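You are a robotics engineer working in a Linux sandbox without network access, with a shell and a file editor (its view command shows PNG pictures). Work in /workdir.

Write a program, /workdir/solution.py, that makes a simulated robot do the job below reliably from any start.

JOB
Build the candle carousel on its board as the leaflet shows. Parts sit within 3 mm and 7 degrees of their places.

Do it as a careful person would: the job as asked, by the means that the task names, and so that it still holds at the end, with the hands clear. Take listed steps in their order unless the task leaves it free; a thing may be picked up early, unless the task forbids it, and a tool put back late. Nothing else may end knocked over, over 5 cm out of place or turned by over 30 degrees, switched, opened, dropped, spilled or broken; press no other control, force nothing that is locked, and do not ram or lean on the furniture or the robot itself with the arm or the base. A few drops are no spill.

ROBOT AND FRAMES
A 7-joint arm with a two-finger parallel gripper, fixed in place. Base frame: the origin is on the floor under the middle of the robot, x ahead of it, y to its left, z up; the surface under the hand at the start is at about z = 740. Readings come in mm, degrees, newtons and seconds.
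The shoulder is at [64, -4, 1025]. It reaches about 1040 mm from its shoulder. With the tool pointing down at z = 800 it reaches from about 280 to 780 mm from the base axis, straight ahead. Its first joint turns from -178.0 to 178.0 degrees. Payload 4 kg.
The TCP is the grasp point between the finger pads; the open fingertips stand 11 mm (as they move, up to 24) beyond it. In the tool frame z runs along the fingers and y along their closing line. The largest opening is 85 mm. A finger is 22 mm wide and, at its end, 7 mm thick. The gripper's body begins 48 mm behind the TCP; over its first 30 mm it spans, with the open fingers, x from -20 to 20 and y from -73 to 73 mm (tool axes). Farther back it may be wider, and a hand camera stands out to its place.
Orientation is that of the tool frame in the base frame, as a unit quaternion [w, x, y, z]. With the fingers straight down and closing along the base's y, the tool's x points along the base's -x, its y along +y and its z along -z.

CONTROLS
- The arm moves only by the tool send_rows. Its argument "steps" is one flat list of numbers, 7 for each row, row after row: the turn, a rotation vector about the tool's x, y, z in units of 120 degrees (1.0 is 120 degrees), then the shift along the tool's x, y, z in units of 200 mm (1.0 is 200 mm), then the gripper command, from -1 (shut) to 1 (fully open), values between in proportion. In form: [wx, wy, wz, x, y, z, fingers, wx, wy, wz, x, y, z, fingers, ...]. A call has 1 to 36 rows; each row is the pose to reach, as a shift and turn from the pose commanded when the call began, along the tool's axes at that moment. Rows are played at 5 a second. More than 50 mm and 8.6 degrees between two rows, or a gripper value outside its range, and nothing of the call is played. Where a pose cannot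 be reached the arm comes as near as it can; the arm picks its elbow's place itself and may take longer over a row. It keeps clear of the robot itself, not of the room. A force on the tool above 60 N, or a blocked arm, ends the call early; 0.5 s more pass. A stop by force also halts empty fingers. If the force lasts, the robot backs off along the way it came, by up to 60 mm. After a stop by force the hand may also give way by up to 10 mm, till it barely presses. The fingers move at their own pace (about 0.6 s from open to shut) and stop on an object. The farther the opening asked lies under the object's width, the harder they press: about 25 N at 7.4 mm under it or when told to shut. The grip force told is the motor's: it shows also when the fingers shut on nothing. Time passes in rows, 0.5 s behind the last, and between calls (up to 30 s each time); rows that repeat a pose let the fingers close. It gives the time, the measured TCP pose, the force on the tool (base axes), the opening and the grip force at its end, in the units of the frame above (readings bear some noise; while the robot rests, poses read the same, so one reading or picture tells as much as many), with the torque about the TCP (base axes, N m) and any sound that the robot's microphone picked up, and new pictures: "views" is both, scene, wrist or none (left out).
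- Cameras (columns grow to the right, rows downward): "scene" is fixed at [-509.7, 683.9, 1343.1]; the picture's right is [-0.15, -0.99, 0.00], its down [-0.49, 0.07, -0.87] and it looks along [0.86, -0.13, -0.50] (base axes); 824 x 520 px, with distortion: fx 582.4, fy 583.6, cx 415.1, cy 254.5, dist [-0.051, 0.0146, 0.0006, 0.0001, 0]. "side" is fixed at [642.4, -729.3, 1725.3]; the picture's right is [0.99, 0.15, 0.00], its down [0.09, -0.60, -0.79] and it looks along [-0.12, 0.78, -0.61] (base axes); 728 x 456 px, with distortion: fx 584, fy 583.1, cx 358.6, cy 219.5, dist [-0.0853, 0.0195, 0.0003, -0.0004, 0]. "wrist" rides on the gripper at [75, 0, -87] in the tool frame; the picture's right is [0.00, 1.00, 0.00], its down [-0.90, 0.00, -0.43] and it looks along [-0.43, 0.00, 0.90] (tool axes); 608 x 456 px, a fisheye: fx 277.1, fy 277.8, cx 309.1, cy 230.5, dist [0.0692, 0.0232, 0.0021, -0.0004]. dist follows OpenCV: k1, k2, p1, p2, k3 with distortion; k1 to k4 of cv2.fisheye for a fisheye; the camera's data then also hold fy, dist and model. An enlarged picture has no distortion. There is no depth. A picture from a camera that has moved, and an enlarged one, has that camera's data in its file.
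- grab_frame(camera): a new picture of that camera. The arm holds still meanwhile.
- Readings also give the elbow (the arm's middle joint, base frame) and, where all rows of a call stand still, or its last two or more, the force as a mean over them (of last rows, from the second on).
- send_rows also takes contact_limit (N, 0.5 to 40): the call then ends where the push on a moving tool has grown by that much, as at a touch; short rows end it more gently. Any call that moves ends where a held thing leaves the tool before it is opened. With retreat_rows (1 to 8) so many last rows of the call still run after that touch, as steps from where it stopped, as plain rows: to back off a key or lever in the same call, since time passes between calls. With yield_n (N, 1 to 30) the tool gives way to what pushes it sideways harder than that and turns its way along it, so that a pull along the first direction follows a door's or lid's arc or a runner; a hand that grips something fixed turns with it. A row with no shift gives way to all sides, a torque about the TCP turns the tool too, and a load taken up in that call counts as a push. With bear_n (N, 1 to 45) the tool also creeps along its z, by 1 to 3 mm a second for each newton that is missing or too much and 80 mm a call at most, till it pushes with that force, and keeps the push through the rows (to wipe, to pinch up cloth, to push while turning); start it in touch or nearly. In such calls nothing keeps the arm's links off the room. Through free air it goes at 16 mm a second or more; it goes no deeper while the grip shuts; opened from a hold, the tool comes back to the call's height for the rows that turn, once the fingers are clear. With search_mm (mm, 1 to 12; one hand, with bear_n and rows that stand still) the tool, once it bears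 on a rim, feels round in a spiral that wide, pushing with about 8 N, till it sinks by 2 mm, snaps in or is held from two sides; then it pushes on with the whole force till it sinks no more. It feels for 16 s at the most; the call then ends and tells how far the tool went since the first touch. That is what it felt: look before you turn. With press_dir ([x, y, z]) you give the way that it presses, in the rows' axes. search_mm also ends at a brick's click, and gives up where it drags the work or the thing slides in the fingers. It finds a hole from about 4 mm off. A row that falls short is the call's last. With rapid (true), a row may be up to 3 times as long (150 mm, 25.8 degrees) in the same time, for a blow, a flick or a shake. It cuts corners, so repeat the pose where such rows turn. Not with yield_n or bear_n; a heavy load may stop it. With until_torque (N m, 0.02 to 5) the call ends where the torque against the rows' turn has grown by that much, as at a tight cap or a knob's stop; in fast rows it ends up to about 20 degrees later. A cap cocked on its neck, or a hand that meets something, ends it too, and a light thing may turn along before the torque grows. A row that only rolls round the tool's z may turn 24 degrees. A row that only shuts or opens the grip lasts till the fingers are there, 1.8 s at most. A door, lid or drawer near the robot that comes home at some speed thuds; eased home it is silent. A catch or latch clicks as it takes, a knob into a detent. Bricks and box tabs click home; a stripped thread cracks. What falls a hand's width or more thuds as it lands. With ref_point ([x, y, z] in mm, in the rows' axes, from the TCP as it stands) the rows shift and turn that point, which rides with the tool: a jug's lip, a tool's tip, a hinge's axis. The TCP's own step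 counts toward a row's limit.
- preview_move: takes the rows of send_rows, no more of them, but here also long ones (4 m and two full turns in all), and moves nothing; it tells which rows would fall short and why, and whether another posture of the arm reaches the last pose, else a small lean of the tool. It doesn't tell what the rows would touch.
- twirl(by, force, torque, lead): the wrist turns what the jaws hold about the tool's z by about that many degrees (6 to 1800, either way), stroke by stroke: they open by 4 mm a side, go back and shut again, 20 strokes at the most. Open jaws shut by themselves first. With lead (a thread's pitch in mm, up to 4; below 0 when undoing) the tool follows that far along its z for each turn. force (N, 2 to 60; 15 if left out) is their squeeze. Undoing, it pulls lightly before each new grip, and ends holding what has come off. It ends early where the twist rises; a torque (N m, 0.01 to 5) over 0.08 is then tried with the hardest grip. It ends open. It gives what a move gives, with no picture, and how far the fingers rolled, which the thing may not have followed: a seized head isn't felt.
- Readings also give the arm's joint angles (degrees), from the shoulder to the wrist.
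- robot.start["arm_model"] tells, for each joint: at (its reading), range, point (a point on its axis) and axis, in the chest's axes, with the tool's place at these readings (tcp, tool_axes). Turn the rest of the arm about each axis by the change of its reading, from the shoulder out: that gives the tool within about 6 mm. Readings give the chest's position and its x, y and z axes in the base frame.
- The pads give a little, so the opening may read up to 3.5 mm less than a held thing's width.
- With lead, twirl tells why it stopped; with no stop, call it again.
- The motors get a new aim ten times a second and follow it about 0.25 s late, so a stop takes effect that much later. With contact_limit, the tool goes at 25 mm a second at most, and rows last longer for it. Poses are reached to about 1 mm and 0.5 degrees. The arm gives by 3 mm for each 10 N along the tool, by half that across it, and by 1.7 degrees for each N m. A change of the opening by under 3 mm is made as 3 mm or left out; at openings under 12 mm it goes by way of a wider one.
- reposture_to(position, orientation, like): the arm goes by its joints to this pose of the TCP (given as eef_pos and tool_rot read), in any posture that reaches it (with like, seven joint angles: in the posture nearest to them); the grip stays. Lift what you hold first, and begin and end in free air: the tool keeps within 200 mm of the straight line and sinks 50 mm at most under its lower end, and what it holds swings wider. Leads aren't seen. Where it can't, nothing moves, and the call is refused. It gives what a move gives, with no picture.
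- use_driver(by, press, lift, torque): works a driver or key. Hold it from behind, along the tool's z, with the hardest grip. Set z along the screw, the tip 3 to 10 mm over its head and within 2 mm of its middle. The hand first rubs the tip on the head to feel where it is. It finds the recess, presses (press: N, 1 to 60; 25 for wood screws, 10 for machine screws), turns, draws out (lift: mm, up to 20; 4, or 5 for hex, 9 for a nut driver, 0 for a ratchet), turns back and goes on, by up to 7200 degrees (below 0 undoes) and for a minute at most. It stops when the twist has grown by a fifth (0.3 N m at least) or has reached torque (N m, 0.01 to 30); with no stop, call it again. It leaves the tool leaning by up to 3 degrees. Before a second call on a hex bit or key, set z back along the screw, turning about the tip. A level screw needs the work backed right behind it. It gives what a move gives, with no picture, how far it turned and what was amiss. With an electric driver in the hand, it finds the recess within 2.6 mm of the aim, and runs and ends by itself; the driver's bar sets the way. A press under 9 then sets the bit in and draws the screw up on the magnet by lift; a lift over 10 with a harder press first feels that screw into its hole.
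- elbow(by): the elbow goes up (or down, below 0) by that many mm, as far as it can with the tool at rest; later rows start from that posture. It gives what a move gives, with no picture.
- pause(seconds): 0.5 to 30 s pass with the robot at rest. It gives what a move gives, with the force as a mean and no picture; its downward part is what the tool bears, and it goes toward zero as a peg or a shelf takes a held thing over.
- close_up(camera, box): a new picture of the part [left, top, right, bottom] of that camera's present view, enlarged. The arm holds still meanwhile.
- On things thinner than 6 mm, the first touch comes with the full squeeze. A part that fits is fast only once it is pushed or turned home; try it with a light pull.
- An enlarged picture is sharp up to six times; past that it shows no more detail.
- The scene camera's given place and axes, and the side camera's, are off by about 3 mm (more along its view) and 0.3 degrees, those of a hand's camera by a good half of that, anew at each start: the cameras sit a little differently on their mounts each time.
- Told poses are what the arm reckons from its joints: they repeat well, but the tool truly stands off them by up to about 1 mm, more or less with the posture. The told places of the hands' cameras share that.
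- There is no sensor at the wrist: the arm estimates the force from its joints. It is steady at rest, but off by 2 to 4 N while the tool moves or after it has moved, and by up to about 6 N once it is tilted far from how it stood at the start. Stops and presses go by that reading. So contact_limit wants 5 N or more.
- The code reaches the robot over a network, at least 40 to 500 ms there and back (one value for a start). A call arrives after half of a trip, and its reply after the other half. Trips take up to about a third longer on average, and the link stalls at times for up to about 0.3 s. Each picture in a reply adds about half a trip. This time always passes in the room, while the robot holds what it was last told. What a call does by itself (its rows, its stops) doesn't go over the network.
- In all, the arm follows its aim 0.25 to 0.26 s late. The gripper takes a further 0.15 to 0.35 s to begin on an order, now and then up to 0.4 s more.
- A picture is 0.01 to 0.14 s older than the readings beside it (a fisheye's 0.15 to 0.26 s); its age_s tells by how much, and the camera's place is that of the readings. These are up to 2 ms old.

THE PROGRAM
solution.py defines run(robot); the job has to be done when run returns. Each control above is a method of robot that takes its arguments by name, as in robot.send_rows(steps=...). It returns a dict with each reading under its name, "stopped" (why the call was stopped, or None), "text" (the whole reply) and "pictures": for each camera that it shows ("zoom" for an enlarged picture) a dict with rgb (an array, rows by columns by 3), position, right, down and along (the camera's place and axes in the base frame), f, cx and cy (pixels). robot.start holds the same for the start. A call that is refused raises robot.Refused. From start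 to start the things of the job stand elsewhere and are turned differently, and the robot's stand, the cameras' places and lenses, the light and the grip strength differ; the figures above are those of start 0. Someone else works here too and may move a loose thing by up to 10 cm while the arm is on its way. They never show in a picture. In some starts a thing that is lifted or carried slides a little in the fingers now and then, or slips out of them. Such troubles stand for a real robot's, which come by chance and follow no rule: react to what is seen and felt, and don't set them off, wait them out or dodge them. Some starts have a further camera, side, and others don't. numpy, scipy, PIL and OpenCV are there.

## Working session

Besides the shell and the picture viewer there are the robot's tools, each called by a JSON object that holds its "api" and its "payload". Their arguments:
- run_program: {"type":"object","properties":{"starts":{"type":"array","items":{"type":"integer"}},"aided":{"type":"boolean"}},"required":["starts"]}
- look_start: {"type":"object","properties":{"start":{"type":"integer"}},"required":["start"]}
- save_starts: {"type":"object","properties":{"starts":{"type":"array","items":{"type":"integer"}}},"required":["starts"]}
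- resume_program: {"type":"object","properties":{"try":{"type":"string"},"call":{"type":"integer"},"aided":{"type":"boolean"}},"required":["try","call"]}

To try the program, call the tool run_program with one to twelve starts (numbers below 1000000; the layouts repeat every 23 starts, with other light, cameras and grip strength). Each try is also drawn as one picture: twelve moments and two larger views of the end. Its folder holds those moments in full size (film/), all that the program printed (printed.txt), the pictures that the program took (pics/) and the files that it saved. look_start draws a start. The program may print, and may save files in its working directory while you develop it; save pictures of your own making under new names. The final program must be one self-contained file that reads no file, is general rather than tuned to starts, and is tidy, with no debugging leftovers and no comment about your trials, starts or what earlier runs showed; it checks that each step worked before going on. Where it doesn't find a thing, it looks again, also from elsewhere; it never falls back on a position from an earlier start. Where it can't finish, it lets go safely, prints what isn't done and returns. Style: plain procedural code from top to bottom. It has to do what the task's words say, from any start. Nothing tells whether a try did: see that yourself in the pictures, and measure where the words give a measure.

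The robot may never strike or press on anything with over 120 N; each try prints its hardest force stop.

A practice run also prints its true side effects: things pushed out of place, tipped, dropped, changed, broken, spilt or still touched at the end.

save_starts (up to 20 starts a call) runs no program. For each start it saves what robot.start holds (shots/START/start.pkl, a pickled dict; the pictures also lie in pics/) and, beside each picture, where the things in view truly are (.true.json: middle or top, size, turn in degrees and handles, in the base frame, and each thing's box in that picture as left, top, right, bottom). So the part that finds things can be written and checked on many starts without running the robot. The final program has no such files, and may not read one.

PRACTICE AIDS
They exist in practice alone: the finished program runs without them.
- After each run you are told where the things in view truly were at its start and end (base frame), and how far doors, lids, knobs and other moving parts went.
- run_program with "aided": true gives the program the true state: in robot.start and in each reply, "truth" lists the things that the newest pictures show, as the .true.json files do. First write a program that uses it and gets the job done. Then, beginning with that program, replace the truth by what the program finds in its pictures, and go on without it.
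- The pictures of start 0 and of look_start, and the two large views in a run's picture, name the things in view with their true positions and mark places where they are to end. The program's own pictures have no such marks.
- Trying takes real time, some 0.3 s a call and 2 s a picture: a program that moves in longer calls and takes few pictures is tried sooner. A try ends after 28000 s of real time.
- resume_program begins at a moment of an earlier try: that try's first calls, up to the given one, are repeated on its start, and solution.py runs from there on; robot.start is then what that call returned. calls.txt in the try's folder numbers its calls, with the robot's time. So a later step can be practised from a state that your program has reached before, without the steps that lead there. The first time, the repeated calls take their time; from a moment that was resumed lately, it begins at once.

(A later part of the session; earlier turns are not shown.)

```bash
cd /workdir && cat src/g_look.py src/e_arm.py
```

```text
# ---------------------------------------------------------------- looking

def wide_view(reply=None):
    reply = reply or S["robot"].grab_frame(camera="wrist")
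    return make_view(reply["pictures"]["wrist"], S["tool"], S["reading"]["opening"])


def close_view(points, margin=10):
    """An enlarged picture of the part of the hand camera's view that holds the points."""
    pixels = project(dict(S["lens"], told=S["tool"] @ S["eye"]), points)
    size = S["lens"]["size"]
    low, high = np.clip(pixels.min(0), 0, size), np.clip(pixels.max(0), 0, size)
    half = int(np.clip((high - low).max() * 0.54 + margin, 45, 200))
    middle = np.clip((low + high) / 2, half + 1, size - half - 1).astype(int)
    reply = S["robot"].close_up(camera="wrist", box=[int(v) for v in (*(middle - half), *(middle + half))])
    return make_view(reply["pictures"]["zoom"], S["tool"], S["reading"]["opening"])


def around(point, radius):
    return lambda points: np.linalg.norm((points - point)[:, :2], axis=1) < radius


def on_table(points):
    x, y, _ = on_board(points).T
    return (np.abs(x - 20) < 500) & (y > -215) & (y < 340)


def sight_base(view):
    """A rough pose of the base, from a view with the hand above the table."""
    level = S["table"] - TABLE_TOP + BOARD_TOP
    found = detect(S["kinds"]["base"], [view], [], around(S["tool"][:3, 3], 420), level, lambda points: level - 30)
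    return found[0]["T"] if found and found[0]["score"] > 0.6 else None


def align_readings(views):
    """Finds the camera's told place on the tool, and by how much the tool's readings stand off the camera's."""
    A = np.vstack([np.c_[v["tool"][:3, :3], np.eye(3, 2)] for v in views])
    x = np.linalg.lstsq(A, np.concatenate([v["told"][:3, 3] - v["tool"][:3, 3] for v in views]), rcond=None)[0]
    turns = Rotation.from_matrix([v["tool"][:3, :3].T @ v["told"][:3, :3] for v in views])
    S["eye"], S["offset"] = pose(turns.mean().as_matrix(), x[:3]), np.r_[x[3:], 0]
    S["aim"], S["tool"] = moved(S["aim"], S["offset"]), moved(S["tool"], S["offset"])
    log("eye", x)  # DBG


def find_base():
    """Finds the base, and with it the board and the true place of the hand camera."""
    home, kind = S["aim"], S["kinds"]["base"]
    T = sight_base(S["lens"])
    for swivel, roll in ((0, 150), (-25, 0), (25, 0), (-50, 0), (50, 0)):
        if T is None:
            tool = turn("z", swivel) @ home @ turn("z", roll)
            play(paced(sweep(S["aim"], tool), 45) + [tool] * 2)
            T = sight_base(wide_view())
    if T is None:
        raise Trouble("the base was not found")
    top = np.r_[T[:2, 3], S["table"] - TABLE_TOP]
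    outward, views = heading(top - S["arm"]["shoulder"]), []
    for roll, tilt in ((150, 0), (90, 20), (0, 0), (-90, 20)):
        tool = shift(*top) @ turn("z", outward + roll) @ turn("y", -tilt) @ turn("x", 180) @ shift(-15, 0, -185)
        play(paced(sweep(S["aim"], tool), 45) + [tool] * 3)
        views.append(close_view(apply(T, kind["shape"]["corners"]), 14))
    align_readings(views + [S["lens"]])
    T = fit(kind, shift(*top) @ turn("z", heading(T[:3, 0])), views, (), 9, (9, 9, 9, 0.1, 0.1, 5), 1.0)[0]
    T = turned_to_marks(kind, T, views)
    base = dict(kind=kind, T=T if T[:3, 1] @ (top - S["arm"]["shoulder"]) > 0 else T @ turn("z", 180), seat=None)
    share = calibrate(base, views)
    log("base", base["T"][:3, 3], heading(base["T"][:3, 0]), share, S["mount"][:3, 3], np.degrees(rotvec(S["mount"][:3, :3])))  # DBG
    keep("base", views, [base])  # DBG
    if share < 0.3:
        raise Trouble("the base could not be measured")
    S["base"], S["board"], S["things"] = base, base["T"], [base, dict(kind=S["kinds"]["racks"], T=base["T"], seat=None)]
    board = apply(base["T"], np.vstack([circle(r, BOARD_TOP) for r in (112, 125)]))
    pixels = [project(v, board[in_sight(v, board)]).astype(int) for v in views]
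    grey = np.median(np.vstack([v["levels"][0][p[:, 1], p[:, 0]] for v, p in zip(views, pixels)]), axis=0)
    S["grey"] = np.float32(180 * np.clip(grey / grey.mean(), 0.92, 1.08))


def find_leaflet(views):
    """Points on the leaflet, which leans away from its lower edge on the table behind the board."""
    grid = np.stack(np.meshgrid(np.arange(-650, 450, 5.0), np.arange(175, 400, 5.0), [TABLE_TOP]), -1)[:, :, 0]
    points = apply(S["board"], grid.reshape(-1, 3))
    votes = np.zeros(len(points))
    for view in views:
        seen = np.flatnonzero(in_sight(view, points))
        seen = seen[~behind_things(view, points[seen], loose())]
        paper = read_map(view, METAL, project(view, points[seen])) * read_map(view, WHITE, project(view, points[seen]))
        votes[seen] += np.where(paper > 0.35, 1, -read_map(view, BLUE, project(view, points[seen])))
    paper = cv2.morphologyEx(np.uint8(votes > 0).reshape(grid.shape[:2]), cv2.MORPH_CLOSE, np.ones((7, 7)))
    paper = cv2.morphologyEx(paper, cv2.MORPH_OPEN, np.ones((6, 12)))
    edge = grid[paper.argmax(0), np.arange(paper.shape[1])][paper.any(0)]
    return apply(S["board"], (edge[:, None] + np.outer(np.arange(0, 285, 6), [0, 0.42, 1])).reshape(-1, 3))


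def in_racks(kind):
    """Poses at which a part may stand in its rack."""
    B = S["board"]
    return {"post": [B @ shift(x, 116, -9) for x in (170, 235, 300)],
            "vane": [B @ shift(-125.7 - 46 * k, 35, -1.5) @ turn("z", 90) @ turn("y", 2) for k in range(6)]}.get(kind["name"], [])


def lacking(kind):
    return kind["number"] - sum(t["kind"] is kind for t in S["things"])


def add_found(kind, views, allowed, any_way, guesses=(), least=0.55, level=BOARD_TOP):
    """Looks in the views for parts of a kind that are not known yet."""
    if lacking(kind):
        found = detect(kind, views, S["things"], allowed, S["board"][2, 3] + level, ground, guesses, any_way)
        found = [t for t in found if t["score"] > least]
        log("found", kind["name"], any_way, [(on_board(middle_of(t)).round(), round(t["score"], 2)) for t in found])  # DBG
        S["things"] += found[:lacking(kind)]


def survey():
    """Looks over the whole work place, from other places than the last time, and lists the loose parts."""
    B, views, rows = S["board"], [], ((-90, 150), (-135, 200), (-40, 110))[S["surveys"] % 3]
    S["surveys"] += 1
    S["things"] = [t for t in others(*[t for t in loose() if t["score"] < 0.7])]
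    places = [(x, rows[0]) for x in (390, 210, 30, -150, -330)] + [(x, rows[1]) for x in (-330, -150, 30, 210, 390)]
    for x, y in places + [(280, rows[1] + 90)]:
        point = apply(B, [x, y, BOARD_TOP])
        try:
            travel(viewpoint(point[None], 330, lean=17.0 * (y > 0), least=B[2, 3] + 175), views="wrist")
            views.append(wide_view(S["reading"]))
        except Trouble as trouble:
            print("No view of one part of the table:", trouble)
    kinds = [k for k in S["kinds"].values() if "holds" in k]
    for kind in kinds:
        add_found(kind, views, on_table, False, in_racks(kind), 0.66)
    for kind in kinds:
        add_found(kind, views, on_table, True, least=0.45)
    S["room"] = find_leaflet(views)
    keep("survey", views, S["things"])  # DBG


def search_near(kind, point):
    """Looks for a missing part round the place where it was last, also on top of what is built."""
    point, views = np.r_[point[:2], ground(point)], []
    for _ in range(3):
        travel(viewpoint(point[None], 290, [camera(v)[:3, 3] for v in views], lean=25.0), views="wrist")
        views.append(wide_view(S["reading"]))
    keep_track(views)
    add_found(kind, views, around(point, 300), True)
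    tops = [on_board(cloud_of(t))[:, 2].max() for t in S["things"] if t["seat"] and t["kind"]["name"] in ("tealight", "beam", "vane")]
    for level in np.unique(np.round(np.divide(tops, 30)) * 30):
        add_found(kind, views, around(S["board"][:3, 3], 130), True, level=level)
    keep("search", views, S["things"])  # DBG
    if lacking(kind):
        survey()


def lose(thing):
    """Strikes a part off the list and notes where to look for it."""
    S["things"] = others(thing)
    S["lost"].append((thing["kind"], middle_of(thing)))


def keep_track(views):
    """Follows the loose parts that the views show in other places than before."""
    for thing in loose():
        near, known = best_views(views, middle_of(thing)), S["things"]
        if near and filled(thing["kind"], thing["T"], near, others(thing)) < 0.3:
            S["things"] = others(thing)
            add_found(thing["kind"], views, around(middle_of(thing), 160), True, [thing["T"]], 0.66)
            log("not in its place", thing["kind"]["name"], on_board(middle_of(thing)), len(S["things"]) - len(known))  # DBG
            if len(S["things"]) < len(known):
                S["things"] = known


def rivals(thing, views):
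    """Poses that a part's pose is easily mistaken for."""
    kind, T = thing["kind"], thing["T"]
    if kind["name"] == "tealight":
        top = apply(T, [0, 0, 18])
        sights = [unit(camera(v)[:3, 3] - top) for v in views]
        ups = [2 * (T[:3, 2] @ d) * d - T[:3, 2] for d in sights] + [UP]
        return [pose(swing(UP, up), top - 18 * up) for up in ups]
    about = shift(*kind["shape"]["middle"])
    turns = {"vane": [turn("x", a) for a in range(40, 360, 40)], "post": [turn("x", 180)]}.get(kind["name"], [])
    return [T @ about @ R @ inverse(about) for R in turns]


def with_peg(kind, T, views, things):
    """A vane looks the same upside down but for its peg: gives the one of the two poses in which that shows."""
    def evidence(T):
        peg = apply(T, block(-4, 4, -2, 2, -14, -14))
        total = 12.0 * any(apart(T, A)[0] < 8 and T[2, 2] > 0.9 for A in in_racks(kind))
        total -= 8.0 * np.clip((ground(peg) - peg[:, 2]).max() - 2.5, 0, 3)
        for view in views:
            rows = seen_outline(kind, T, view, things, 300)
            rows = rows[rows[:, 2] < -3]
            if len(rows):
                offset, trust, size = find_edges(view, T, rows, 1.5)[2:]
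                total += np.sum((np.abs(offset) < np.hypot(1.5 * size, 0.5)) * np.clip(trust / 0.3, 0, 1) - 0.4)
        log("   peg", total)  # DBG
        return total
    return max(T, T @ shift(0, 0, 11.9) @ turn("x", 180), key=evidence)


def inspect(thing):
    """Measures a loose part from two sides. Gives the close views; raises where it is not there."""
    kind, points = thing["kind"], cloud_of(thing)
    close, wide = [], []
    for count in range(3):
        eyes = [camera(v)[:3, 3] for v in close]
        travel(viewpoint(points, 160 + kind["shape"]["radius"], eyes, thing, 17.0), views="wrist")
        wide.append(wide_view(S["reading"]))
        close.append(close_view(points, 22))
        if count == 0:
            continue
        best = judged(kind, thing["T"], close, others(thing), 8.0)
        for T in rivals(best if best["score"] > 0.3 else thing, close) if best["score"] < 0.85 else []:
            best = max(best, judged(kind, T, close, others(thing), 8.0), key=lambda t: t["score"])
        best["T"], share = fit(kind, best["T"], close, others(thing), 2.0)
        if kind["name"] == "vane":
            best["T"], share = fit(kind, with_peg(kind, best["T"], close, others(thing)), close, others(thing), 1.5)
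        log("inspect", kind["name"], on_board(middle_of(best)), "tilt", angle(best["T"][:3, 2], UP), "score", best["score"], share, "moved", gap(kind, thing["T"], best["T"]))  # DBG
        keep("inspect", close, others(thing) + [best])  # DBG
        if best["score"] > 0.72 or best["score"] < 0.3:
            break
    if best["score"] > 0.55:
        thing.update(T=best["T"], score=best["score"])
        known, S["held"] = S["held"], thing
        keep_track(wide)
        S["held"] = known
        return close
    lose(thing)
    keep_track(wide)
    add_found(kind, wide, around(middle_of(thing), 160), True)
    keep("lost", wide, S["things"])  # DBG
    raise Trouble(f"the {kind['name']} is not where it was seen")


def hand_empty():
    return S["reading"]["opening"] < 2.0 or S["reading"]["grasp_force"] < 2.0


def check_hold():
    if hand_empty():
        raise Trouble(f"the {S['held']['kind']['name']} has slipped out of the fingers")


def measure_held():
    """Measures how the part sits in the fingers, where it may have slid down or turned between the
    pads. False where that can't be made out."""
    check_hold()
    kind = S["held"]["kind"]
    view = close_view(apply(S["tool"] @ S["grip"], kind["cloud"]), 14)
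    if "squeeze" in kind:
        edges = kind["shape"]["edges"].copy()
        edges[:, 1] *= min(1.0, (S["reading"]["opening"] + 0.2) / S["hold"])
        kind = dict(kind, shape=dict(kind["shape"], edges=edges))
    level = turn("y", np.degrees(np.arctan2(S["tool"][2, 0], -S["tool"][2, 2])))
    own, before = dict(view, told=level @ S["eye"], tool=level), level @ S["grip"]
    pads = shift(0, 0, tip_reach(S["hold"]) - 6)
    slides = [shift(x, 0, z) @ level for x, z in ((0, 0), (0, 0), (0, 6), (5, 2), (-5, 2), (0, 12))]
    slides += [level @ pads @ turn("y", a) @ inverse(pads) for a in (-10, 10, -22, 22, -40, 40)]
    best, shown = (0.0, before), len(seen_outline(kind, before, own, (), 160)) + 1
    for k, slide in enumerate(slides):
        swings = 1.5 if kind["shape"]["radius"] > 50 else 0.3
        reach, give = {0: (3.0, (0.15, 1, 1.5, swings, swings, swings)),
                       1: (7.0, (0.6, 1, 2.5, 2 * swings, 3, 2 * swings))}.get(k, (4.0, (0.6, 1, 2.5, 1, 3, 1)))
        T, share = fit(kind, slide @ S["grip"], [own], (), reach, give, 0.05, about=(level @ pads)[:3, 3])
        T, share = fit(kind, T, [own], (), 1.0, (0.4, 0.4, 0.8, 1, 1.5, 1), 0.05, about=(level @ pads)[:3, 3])
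        share *= min(1.0, len(seen_outline(kind, T, own, (), 160)) / shown + 0.3)
        score = share * min(filled(kind, T, [own]) / 0.7, 1) - (k > 0) * (0.07 + apart(T, before)[1] / 400)
        best = max(best, (score, T, k), key=lambda b: b[0])
        if best[0] > 0.72:
            break
    log("held", kind["name"], "score", best[0], best[2:], "tip moved", best[1][:3, 3] - before[:3, 3], np.degrees(rotvec(best[1][:3, :3] @ before[:3, :3].T)))  # DBG
    keep("held", [view], [dict(kind=kind, T=view["told"] @ inverse(S["eye"]) @ inverse(level) @ best[1], score=best[0])])  # DBG
    sure = best[0] > (0.4 if np.dot(apart(best[1], before), (1, 1)) < 5 else 0.5)
    if sure:
        S["grip"] = inverse(level) @ best[1]
    return sure


# ---------------------------------------------------------------- the arm

def learn_arm():
    """Link lengths, from the arm's model with all joints turned back to zero."""
    start = S["robot"].start
    model = start["arm_model"]
    points = np.array(model["point"] + [model["tcp"]], float) + start["chest position"]
    for k in range(6, -1, -1):
        R = spin(unit(model["axis"][k]) * -np.radians(model["at"][k]))
        points[k + 1:] = (points[k + 1:] - points[k]) @ R.T + points[k]
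    heights = points[:, 2]
    S["arm"] = dict(shoulder=np.array([*points[0, :2], heights[1]]), side=points[5, 1] - points[0, 1],
                    upper=heights[3] - heights[1], fore=heights[5] - heights[3], hand=heights[7] - heights[5])


def joints_for(T):
    """Joint angles of the elbow-up posture for one tool pose or many; stretched out where the arm is too short."""
    arm = S["arm"]
    upper, fore = arm["upper"], arm["fore"]
    x, y, z = (T[..., :3, 3] - arm["hand"] * T[..., :3, 2] - arm["shoulder"]).T
    out = np.sqrt(np.maximum(x * x + y * y - arm["side"] ** 2, 1.0))
    q4 = np.arccos(np.clip((out * out + z * z - upper ** 2 - fore ** 2) / (2 * upper * fore), -1, 1))
    q1 = np.arctan2(y, x) - np.arctan2(arm["side"], out)
    q2 = np.arctan2(out, z) - np.arctan2(fore * np.sin(q4), upper + fore * np.cos(q4))
    c1, s1, c2, s2 = np.cos(q1), np.sin(q1), np.cos(q2 + q4), np.sin(q2 + q4)
    forearm = np.array([[c1 * c2, s1 * c2, -s2], [-s1, c1, 0 * c1], [c1 * s2, s1 * s2, c2]])
    M = np.einsum("ij...,...jk->ik...", forearm, T[..., :3, :3])
    q5, q6 = -np.arctan2(M[1, 2], M[0, 2]), np.arccos(np.clip(M[2, 2], -1, 1))
    return np.degrees([q1, q2, 0 * q1, q4, q5, q6, -np.arctan2(-M[2, 1], M[2, 0])])


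def tool_for(q):
    arm = S["arm"]
    return (shift(*arm["shoulder"]) @ turn("z", q[0]) @ shift(0, arm["side"], 0) @ turn("y", q[1])
            @ shift(0, 0, arm["upper"]) @ turn("y", q[3]) @ shift(0, 0, arm["fore"]) @ turn("z", -q[4])
            @ turn("y", q[5]) @ turn("z", 180 - q[6]) @ shift(0, 0, arm["hand"]))


def ease(T):
    """How many degrees the nearest joint has left to its working limit at a tool pose."""
    q = joints_for(T)
    return np.min([98 + 0.6 * q[1] - abs(q[0]), q[3] - 14, 141 - q[3], 105 - abs(q[4]), q[5] - 14, 113 - q[5],
                   166 - abs(q[6])], axis=0)


def take_reading(reply):
    w, x, y, z = reply["tool_rot"]
    S["reading"] = reply
    S["tool"] = pose(Rotation.from_quat([x, y, z, w]).as_matrix(), S["offset"] + reply["eef_pos"])
    log("reading", reply["time"], S["tool"][:3, 3], reply["wrist_force"], reply["opening"], reply["grasp_force"], reply["joint angles"], reply["stopped"], [l for l in reply["text"].split("\n") if l.split(":")[0] not in QUIET])  # DBG
    return reply


def rows_for(start, poses):
    rows = []
    for T in poses:
        step = inverse(start) @ T
        rows += [*np.degrees(rotvec(step[:3, :3])) / 120, *step[:3, 3] / 200, S["width"] / 42.5 - 1]
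    return [float(v) for v in rows]


def play(poses, **options):
    """Sends tool poses as rows, in as many calls as needed. False when a call was cut short."""
    while poses:
        count = 1
        while count < min(36, len(poses)) and apart(S["aim"], poses[count])[1] < 160:
            count += 1
        now, poses = poses[:count], poses[count:]
        extra = {k: v for k, v in options.items() if k != "views" or not poses}
        reply = take_reading(S["robot"].send_rows(steps=rows_for(S["aim"], now), **extra))
        distance, degrees = apart(S["tool"], now[-1])
        log("   aim error", (S["tool"][:3, 3] - now[-1][:3, 3]).round(1), round(degrees, 2), len(now), extra)  # DBG
        if reply["stopped"] or distance > 12 or degrees > 4:
            line = [between(a, b, s) for a, b in zip([S["aim"]] + now, now) for s in np.linspace(0, 1, 11)]
            S["aim"] = min(line, key=lambda T: np.dot(apart(T, S["tool"]), (1, 2)))
            if np.dot(apart(S["aim"], S["tool"]), (1, 2)) > 9:
                S["aim"] = S["tool"]
            return False
        S["aim"] = now[-1]
    return True


def paced(poses, speed, rate=8.0):
    """Rows along a path of poses, at most speed (mm) and rate (degrees) apart, eased at both ends."""
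    gaps = [apart(a, b) for a, b in zip(poses, poses[1:])]
    clock = np.r_[0, np.cumsum([max(d / speed, a / rate) + 1e-9 for d, a in gaps])]
    count = int(np.ceil(clock[-1]))
    steps = np.ones(count) if count < 3 else np.r_[0.5, np.ones(count - 1), 0.5]
    rows = []
    for t in np.cumsum(steps) / steps.sum() * clock[-1]:
        k = min(np.searchsorted(clock, t), len(gaps))
        rows.append(between(poses[k - 1], poses[k], (t - clock[k - 1]) / (clock[k] - clock[k - 1])))
    return rows


def move(T, speed=40.0, rest=0, **options):
    """A straight move, then so many rows at rest."""
    return play(paced([S["aim"], T], speed) + [T] * rest, **options)


def set_fingers(width, rest=2):
    S["width"] = float(np.clip(width, 0, 85))
    play([S["aim"]] * rest)


def aim_for(T):
    """The aim that brings the tool to a near pose, allowing for how it stands off its aim now."""
    return T @ inverse(S["tool"]) @ S["aim"]


def sweep(A, B):
    """Tool poses from A to B with all joints turning evenly."""
    a, b = joints_for(A), joints_for(B)
    if apart(A, S["aim"])[1] < 20:
        a[6] = S["reading"]["joint angles"][6] + wrap(a[6] - S["reading"]["joint angles"][6])
    count = int(max(np.abs(b - a).max() / 10, apart(A, B)[0] / 30)) + 2
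    return [A] + [tool_for(a + (b - a) * k / count) for k in range(1, count)] + [B]
```

```bash
cd /workdir && cat src/f_plan.py
```

```text
# ---------------------------------------------------------------- room for the hand

BACK = 45.0  # how far behind a grip the hand stands before and after it
PICK_TILT, PLACE_TILT = 62.0, 70.0


class Trouble(Exception):
    """A step did not work."""


def others(*these):
    return [t for t in S["things"] if all(t is not this for this in these)]


def loose(kind=None):
    return [t for t in others(S["held"]) if "holds" in t["kind"] and t["seat"] is None
            and (kind is None or t["kind"] is kind)]


def cloud_of(thing):
    return apply(thing["T"], thing["kind"]["cloud"])


def on_board(points):
    return apply(inverse(S["board"]), points)


def ground(points):
    """Height of the base, the board or the table under points."""
    x, y, _ = np.abs(np.moveaxis(on_board(points), -1, 0))
    level = np.where((x < BOARD[0] + 1) & (y < BOARD[1] + 1), BOARD_TOP, TABLE_TOP)
    return S["board"][2, 3] + np.where(np.hypot(x, y) < 96, 0.0, level)


def obstacles(things, *places):
    """A tree of points on the things and the fixed surroundings, closely spaced near the given places."""
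    cloud = np.vstack([S["room"]] + [cloud_of(t) for t in things])
    cloud = cloud[cloud[:, 2] > ground(cloud) + 0.5]
    near = np.zeros(len(cloud), bool)
    for place in places:
        near |= np.linalg.norm(cloud - place, axis=1) < 90
    rim = apply(S["board"], S["rim"])
    return cKDTree(np.vstack([cloud[near], cloud[~near][thinned(cloud[~near], 7.0)], rim]))


def with_rotor(near):
    """The obstacles, and with them all the room that the vanes take as the hub turns."""
    hubs = [t["T"] for t in S["things"] if t["seat"] and t["kind"]["name"] == "hub"]
    disc = np.vstack([circle(r, z, count=r // 2) for r in range(12, 127, 14) for z in (16, 31)])
    return cKDTree(np.vstack([near.data] + [apply(T, disc) for T in hubs])) if hubs else near


def swept_boxes(width, spare=0.0, back=0.0):
    """The hand's boxes as it comes in from so far back and shuts by spare, with a margin round its body."""
    boxes, shut = hand_boxes(width + spare), hand_boxes(width)
    boxes[:, [2, 5]] = shut[:, [2, 5]]
    boxes[:, 4] -= back
    boxes[2:5] += [-1, 1, 0, 1, 0, 1]
    boxes[5:] += [-3, 3, 0, 3, -3, 3]
    boxes[5:, 2] = -50
    return boxes


def hand_gap(T, boxes, cloud):
    """How far the points lie from the hand at T, up to 25 mm."""
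    P = (cloud - T[:3, 3]) @ T[:3, :3]
    P[:, 1] = np.abs(P[:, 1])
    x, y, z = P[(P[:, 2] < 50) & (P[:, 1] < 105) & (np.abs(P[:, 0] - 22) < 105)].T
    middle, half = (boxes[:, ::2] + boxes[:, 1::2]).T[..., None] / 2, (boxes[:, 1::2] - boxes[:, ::2]).T[..., None] / 2
    gaps = [np.abs(v - middle[k]) - half[k] for k, v in enumerate((x, y, z))]
    return np.maximum(np.maximum(gaps[0], gaps[1]), gaps[2]).min(initial=25.0)


def ground_gap(tools, boxes):
    """How far the hand stands over the ground, for one tool pose or many."""
    corners = np.vstack([boxes[:, [i, 3, 5]] * [1, side, 1] for i in (0, 1) for side in (1, -1)])
    points = corners @ np.swapaxes(tools[..., :3, :3], -1, -2) + tools[..., None, :3, 3]
    return (points[..., 2] - ground(points)).min(-1)


def forearm_gap(T, cloud):
    """How far the points lie from the forearm at a tool pose, up to 25 mm."""
    arm, (q1, q2) = S["arm"], joints_for(T)[:2]
    wrist = T[:3, 3] - arm["hand"] * T[:3, 2]
    way = arm["shoulder"] + arm["upper"] * (turn("z", q1) @ turn("y", q2))[:3, 2] - wrist
    P = cloud[cloud[:, 2] > wrist[2] - 80] - wrist
    return np.linalg.norm(P - np.outer(np.clip(P @ way / (way @ way), 0, 1), way), axis=1).min(initial=80.0) - 55


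def load_of(width, kind=None, grip=None, spare=0.0):
    """The hand's boxes at an opening, and points on the part that it holds (tool frame)."""
    points = apply(grip, kind["cloud"][::len(kind["cloud"]) // 150 + 1]) if kind else np.zeros((0, 3))
    return swept_boxes(width, spare), points


def room_at(T, load, near):
    """How much room the hand, its load and the forearm have at a tool pose; near is a tree of obstacles."""
    boxes, points = load[0], apply(T, load[1])
    return min(hand_gap(T, boxes, near.data), ground_gap(T, boxes), forearm_gap(T, near.data),
               near.query(points, distance_upper_bound=27)[0].min(initial=27) - 2,
               (points[:, 2] - ground(points)).min(initial=25))


def way_up(T, level, load, near):
    """A pose at about that height which a straight move from T reaches with room to spare."""
    least = min(room_at(T, load, near) - 1.5, 5.0)
    outward = unit((T[:3, 3] - S["arm"]["shoulder"]) * [1, 1, 0])
    away = unit((T[:3, 3] - S["board"][:3, 3]) * [1, 1, 0])
    asides = [out * outward for out in (0, -25, 25, -60, 60, -110)] + [60 * away, 130 * away]
    for way, aside in itertools.product((UP, UP - T[:3, 2], -T[:3, 2]), asides):
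        top = moved(T, way * max(level - T[2, 3], 0) / max(way[2], 0.3) + aside)
        shares = np.linspace(1, 0, int(apart(T, top)[0] / 12) + 1, endpoint=False)[::-1]
        if ease(top) > -3 and all(room_at(between(T, top, s), load, near) > least for s in shares):
            return top
    return None


def has_way_out(T, load, near):
    """Whether the hand gets from T to above all that stands about it."""
    about = near.data[np.linalg.norm(near.data[:, :2] - T[:2, 3], axis=1) < 130]
    return way_up(T, about[:, 2].max(initial=0) + 25, load, near) is not None


def crowding(gap, wanted):
    return np.where(gap < 0.8, np.inf, 2.0 * np.clip(1 - gap / wanted, 0, 1) ** 2)


# ---------------------------------------------------------------- choosing grips

def likenesses(kind):
    """The turns that bring a part onto itself."""
    return np.array(kind["twins"] if kind["count"] else [turn("z", a) for a in range(0, 360, 15)])


def grips_of(kind):
    """The ways to hold a part: the tool's pose in the part's frame, the width held and a cost."""
    if "grips" in kind:
        return kind["grips"]
    grips, sparse = [], kind["cloud"][::len(kind["cloud"]) // 60 + 1]
    for hold, a, side in itertools.product(kind["holds"], range(0, 360, 15), (1, -1)):
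        width, y, z = hold["width"], side * hold["axis"], spin(hold["axis"] * np.radians(a)) @ X_AXIS
        R = np.c_[np.cross(y, z), y, z]
        if kind["round"] and side < 0 and hold["axis"] is Y_AXIS:
            continue
        flat = hold["points"] @ R
        pads = swept_boxes(width)[:2] + [-1, 1, 0.7, 0, 0, 1]
        rest = np.vstack([swept_boxes(width)[2:], swept_boxes(width + 5, 5, BACK)])
        for depth, aside in itertools.product((5, 6.5, 8, 9.5, 12, 15, 20), (0, -5, 5)):
            tip, x = flat[:, 2].min() + depth, flat[:, 0].mean() + aside
            under = flat[(np.abs(flat[:, 0] - x) < 9.5) & (flat[:, 2] < tip - 1.4)]
            spread = np.linalg.norm(np.ptp(under, axis=0)) if len(under) else 0
            G = pose(R, R @ [x, flat[:, 1].mean(), tip - tip_reach(width)])
            if spread < 3.5 or hand_gap(G, pads, kind["cloud"]) < 0 or hand_gap(G, rest, kind["cloud"]) < 0.3:
                continue
            eye = apply(G, S["eye"][:3, 3])
            end_on = angle(eye, UP) < 14 if kind["count"] == 0 else np.linalg.norm(sparse - eye, axis=1).min() < 70
            hidden = behind_hand(dict(told=G @ S["eye"], tool=G, opening=width), sparse).mean()
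            cost = (hold["cost"] + 5 / (1 + spread) + 0.05 * abs(under[:, 0].mean() - x) + 1.5 * end_on + 5 * max(0, hidden - 0.5)
                    + 0.15 * max(0, 5 - (tip - under[:, 2].mean())))
            turns = range(0, 360 // kind["count"], 15) if kind["count"] > 2 else [0]
            grips += [dict(G=turn("z", t) @ G, width=width, cost=cost) for t in turns]
    kind["grips"] = grips
    return grips


def tilt_cost(down, most):
    """down: the downward part of the tool's z."""
    tilt = np.degrees(np.arccos(np.clip(down, -1, 1)))
    return np.where(tilt > most, np.inf, (tilt / 45) ** 2)


def best_stand(kind, grip, poses, extra, near, rise, most, bound=30.0, rough=False):
    """Of the poses of a part, the one at which the hand can best take it or leave it with this grip.
    Gives the cost, the pose's index and the spare opening; None where none is under the bound."""
    tools, width = poses @ grip["G"], grip["width"]
    costs = extra + tilt_cost(-tools[:, 2, 2], most)
    for T in S["shunned"]:
        costs = costs + 2.0 * (np.abs(tools - T).reshape(-1, 16) @ np.tile([1, 1, 1, 0.04], 4) < 1.5)
    open_ones = np.flatnonzero(costs < bound)
    open_ones = open_ones[ground_gap(tools[open_ones], swept_boxes(width, 5.0)) > 0.8]
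    if not len(open_ones):
        return None
    tools, costs = tools[open_ones], costs[open_ones]
    slack = np.min([ease(T) for T in (tools, tools @ shift(0, 0, -BACK), moved(tools, rise * UP))], axis=0)
    costs += np.where(slack < 0, np.inf, 1.5 * np.clip(1 - slack / 20, 0, 1) ** 2) + np.abs(joints_for(tools)[6]) / 500
    best, load = None, load_of(width, kind, inverse(grip["G"]))
    for spare, surcharge in ((10.0, 0.0), (5.0, 0.6)):
        boxes = swept_boxes(width, spare, BACK)
        least = costs + surcharge + crowding(ground_gap(tools, boxes), 4.0)
        for k in np.argsort(least):
            if least[k] > bound - 0.05:
                break
            T = tools[k]
            gap = hand_gap(T, boxes, near.data)
            for dz in (10, 22, 35):
                if least[k] + crowding(gap, 7.0) < bound:
                    gap = min(gap, hand_gap(moved(T, dz * UP), load[0], near.data))
            cost = least[k] + crowding(gap, 7.0)
            if cost < bound and (rough or forearm_gap(T, near.data) > 0 and has_way_out(moved(T, rise * UP), load, near)
                                 and has_way_out(T @ shift(0, 0, -BACK), load_of(width + spare), near)):
                bound, best = cost, (cost, open_ones[k], spare)
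    return best


def taken_as(thing):
    """Poses (pose, cost) as which a part can be taken: a round one with its y level, and a vane
    also a little rolled, since the fingers roll its block square as they shut."""
    T = thing["T"]
    if thing["kind"]["name"] == "vane":
        return [(T @ shift(0, 0, 6) @ turn("x", a) @ shift(0, 0, -6), abs(a) / 8) for a in (0, -12, 12, -24, 24)]
    return [(T if thing["kind"]["count"] else T @ turn("z", heading(T[2])), 0.0)]


def spread_out(kind, targets):
    """Poses and costs of the targets (pose, cost) in all turns that look alike."""
    twins = likenesses(kind)
    return np.concatenate([T @ twins for T, _ in targets]), np.repeat([cost for _, cost in targets], len(twins))


def plan_move(thing, targets, things, rise=30.0, rough=False):
    """The best way to take a part and leave it at one of the targets (pose, cost); None where there is none.
    A rough plan is only nearly the best, and the ways to and fro aren't checked."""
    if not targets:
        return None
    kind, grips = thing["kind"], grips_of(thing["kind"])
    (starts, surcharge), (ends, extra) = spread_out(kind, taken_as(thing)), spread_out(kind, targets)
    pointing, own = np.array([g["G"][:3, 2] for g in grips]), np.array([g["cost"] for g in grips])
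    taking = (tilt_cost(-pointing @ starts[:, 2, :3].T, PICK_TILT) + surcharge).min(1)
    leaving = (tilt_cost(-pointing @ ends[:, 2, :3].T, PLACE_TILT) + extra).min(1)
    plan, bound, near = None, 30.0, None
    for i in np.argsort(own + taking + leaving):
        if own[i] + taking[i] + leaving[i] > (0.7 * bound if rough else bound - 0.2):
            break
        if near is None:
            near = obstacles(things, middle_of(thing), thing["T"][:3, 3], *[T[:3, 3] for T, _ in targets])
        take = best_stand(kind, grips[i], starts, surcharge, near, 30.0, PICK_TILT, bound - own[i] - leaving[i], rough)
        leave = take and best_stand(kind, grips[i], ends, extra, near, rise, PLACE_TILT, bound - own[i] - take[0], rough)
        if leave:
            bound = own[i] + take[0] + leave[0]
            plan = dict(grips[i], cost=bound, tool=starts[take[1]] @ grips[i]["G"], spare=take[2],
                        target=leave[1] * len(targets) // len(ends))
            plan.update(place=ends[leave[1]] @ grips[i]["G"], parts=(own[i], take[0], leave[0]))  # DBG
    return plan


def can_take(thing, things):
    return plan_move(thing, taken_as(thing), things) is not None


def free_places(thing, rests=None):
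    """Steady poses (pose, cost) for a part on clear stretches of the board, in easy reach."""
    kind, B = thing["kind"], S["board"]
    taken = cKDTree(on_board(np.vstack([cloud_of(t)[::3] for t in others(thing)] + S["blocked"][-2:]))[:, :2])
    spots = np.stack(np.meshgrid(np.arange(-350, 351, 14.0), np.arange(-140, 141, 14.0), [BOARD_TOP]), -1).reshape(-1, 3)
    bother = (np.abs(np.linalg.norm((apply(B, spots) - S["arm"]["shoulder"])[:, :2], axis=1) - 500) / 8
              + np.linalg.norm(spots - on_board(middle_of(thing)), axis=1) / 40
              + np.clip(210 - np.linalg.norm(spots, axis=1), 0, None) / 3)
    places = []
    for rest in rests or kind["rests"][kind["name"] == "tree":]:
        usual = min(angle(rest[2, :3], up) for up in kind["ups"]) < 15
        on_end = abs(rest[2, 2 * kind["round"]]) > 0.99 and kind["name"] in ("post", "beam")
        if not rests and (on_end or (kind["name"] == "vane" and not usual)):
            continue
        for yaw in [0] if kind["round"] and abs(rest[2, 2]) > 0.99 else range(0, 360, 45):
            T = turn("z", yaw) @ rest @ shift(*-kind["shape"]["middle"])
            T = moved(T, -apply(T, kind["shape"]["corners"])[:, 2].min() * UP)
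            points = apply(T, kind["cloud"])
            points = spots[:, None, :2] + points[thinned(points[:, :2], 12.0), :2]
            room = taken.query(points)[0].min(1) * (np.abs(points) < np.subtract(BOARD, 8)).all((1, 2))
            k = np.argmax(np.where(room > 10, np.minimum(room, 50) - bother, -np.inf))
            if room[k] > 10:
                far = np.linalg.norm(spots[k] - on_board(middle_of(thing)))
                places.append((B @ moved(T, spots[k]), 2.0 * (not usual) + max(0, 40 - room[k]) / 30 + far / 600))
    return places


def ways_on(thing):
    """Places to lay a part down: first those from which one move takes it to its seat, then two, then three."""
    places, targets, rise = free_places(thing), goals_for(thing["kind"]), thing["kind"]["sink"] + 15.0
    for _ in range(3):
        plans = [plan_move(dict(thing, T=T), targets, others(thing), rise, True) for T, _ in places]
        targets, rise = [(T, cost + plan["cost"]) for (T, cost), plan in zip(places, plans) if plan], 30.0
        places = [place for place, plan in zip(places, plans) if not plan]
        yield targets


def in_the_way(kind, T, but):
    """Loose parts that lie on top of a part at this pose, or in it."""
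    points = apply(T, kind["cloud"])
    column = cKDTree(points[:, :2])
    found = []
    for other in loose():
        cloud = cloud_of(other)
        distance, k = column.query(cloud[:, :2], distance_upper_bound=2.0)
        over = cloud[np.isfinite(distance), 2] - points[k[np.isfinite(distance)], 2]
        if other is not but and len(over) > 8 and np.median(over) > 0:
            found.append(other)
    return found


def plan_drag(thing):
    """How to draw a part toward open ground with the shut fingertips on its top: the tool's pose and the shift."""
    points, weight = cloud_of(thing), apply(thing["T"], thing["kind"]["weight"])
    top = max(points[np.linalg.norm((points - weight)[:, :2], axis=1) < 10], key=lambda p: p[2])
    near, load = obstacles(others(thing), top), load_of(0.0)
    beside, least = cKDTree(near.data[:, :2]), min(near.query(points)[0].min(), 2.5) - 1

    def promise(way):
        clear = all(near.query(points + share * way)[0].min() > least for share in (0.3, 0.6, 1))
        return (on_board(points + way)[:, 1].min() > -195, clear,
                np.minimum(beside.query((points + way)[:, :2])[0], 40).mean())
    ways = sorted((28 * turn("z", a)[:3, 0] for a in range(0, 360, 15)), key=promise, reverse=True)
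    for way, tilt, bearing, roll in itertools.product(ways[:6], (0, 20, 35, 50), range(0, 360, 30), (0, 90, 180, 270)):
        edge = (7 if roll % 180 else 11) * (tilt > 0)
        T = shift(*top) @ turn("z", bearing) @ turn("y", 180 - tilt) @ shift(-edge, 0, -tip_reach(0)) @ turn("z", roll)
        path = [moved(T, share * way + dz * UP) for share in (0, 0.5, 1) for dz in (0, 20)]
        if (ease(np.array(path)).min() > 3 and all(room_at(A, load, near) > 2.5 for A in path)
                and has_way_out(path[1], load, near)):
            return T, way
    return None


# ---------------------------------------------------------------- going from place to place

def present_load():
    if S["held"]:
        return load_of(S["hold"], S["held"]["kind"], S["grip"])
    return load_of(min(S["width"], S["reading"]["opening"]), spare=abs(S["width"] - S["reading"]["opening"]))


def travel(B, **options):
    """Goes up, across and down to a tool pose, no higher than is needed to pass everything."""
    A = S["aim"]
    near, load = obstacles(others(S["held"]), A[:3, 3], B[:3, 3]), present_load()
    wide = with_rotor(near)
    for level in np.arange(min(A[2, 3], B[2, 3]), S["board"][2, 3] + 480, 25):
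        a, b = way_up(A, level, load, wide), way_up(B, level, load, wide)
        a, b = (way_up(T, level, load, near) if top is None else top for T, top in ((A, a), (B, b)))
        if a is not None and b is not None and all(room_at(T, load, wide) > 16 for T in sweep(a, b)):
            break
    else:
        raise Trouble("no clear way for the hand")
    speed = 32.0 if S["held"] else 45.0
    log("travel", A[:3, 3], B[:3, 3], level, joints_for(B))  # DBG
    rows = paced([A, a], 25.0) + paced(sweep(a, b), speed) + [b] + paced([b, B], 25.0) + [B] * 2
    if not play(rows, **options):
        if S["held"]:
            check_hold()
        S["shunned"].append(B)
        raise Trouble("the hand was stopped on its way")
    if np.dot(apart(S["aim"], S["tool"]), (1, 2)) > 3.0:
        S["aim"] = between(S["aim"], S["tool"], 0.7)
    if abs(S["reading"]["joint angles"][2]) > 20:
        take_reading(S["robot"].elbow(by=200))
        play([S["aim"]] * 2, **options)


def viewpoint(points, distance, unlike=(), skip=None, lean=0.0, least=0.0):
    """A tool pose from which the hand camera sees the points well, and from another side than from
    the places in unlike. lean: the wanted angle between the line of sight and the vertical.
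    least: the lowest height for the TCP."""
    middle = (points.min(0) + points.max(0)) / 2
    points = points[::len(points) // 40 + 1]
    cover = [t for t in others(skip) if "holds" in t["kind"] and np.linalg.norm(middle_of(t) - middle) < 260]
    ahead = turn("x", 180) @ turn("y", 8) @ shift(*-S["eye"][:3, 3])
    rolls = np.array([turn("z", a) @ ahead for a in range(0, 360, 20)])
    now = joints_for(S["aim"])[:, None]
    tools, costs = [], []
    for tilt, bearing in [(0, 0)] + list(itertools.product((17, 34, 48), range(0, 360, 40))):
        out = turn("z", bearing)[:3, :3] @ turn("y", tilt)[:3, 2]
        eye = pose(swing(UP, out), middle + distance * out)
        hidden = behind_things(dict(told=eye), points, cover).mean()
        alike = sum(max(0, 33 - angle(out, other - middle)) for other in unlike)
        T = eye @ rolls
        slack = ease(T)
        tools.append(T)
        costs.append(4 * hidden + alike / 8 + (abs(tilt - lean) / 35) ** 2 + np.abs(joints_for(T) - now).max(0) / 120
                     + np.where((slack < 2) | (T[:, 2, 3] < least), np.inf, np.clip(1 - slack / 20, 0, 1)))
    tools, costs = np.concatenate(tools), np.concatenate(costs)
    for T in S["shunned"]:
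        costs += 3.0 * (np.linalg.norm(tools[:, :3, 3] - T[:3, 3], axis=1) < 50)
    near, load = with_rotor(obstacles(others(S["held"]))), present_load()
    for k in np.argsort(costs)[:np.isfinite(costs).sum()]:
        if room_at(tools[k], load, near) > 20 and has_way_out(tools[k], load, near):
            return tools[k]
    if distance > 450:
        raise Trouble("no place to look from")
    return viewpoint(points, distance + 60, unlike, skip, lean, least)
```

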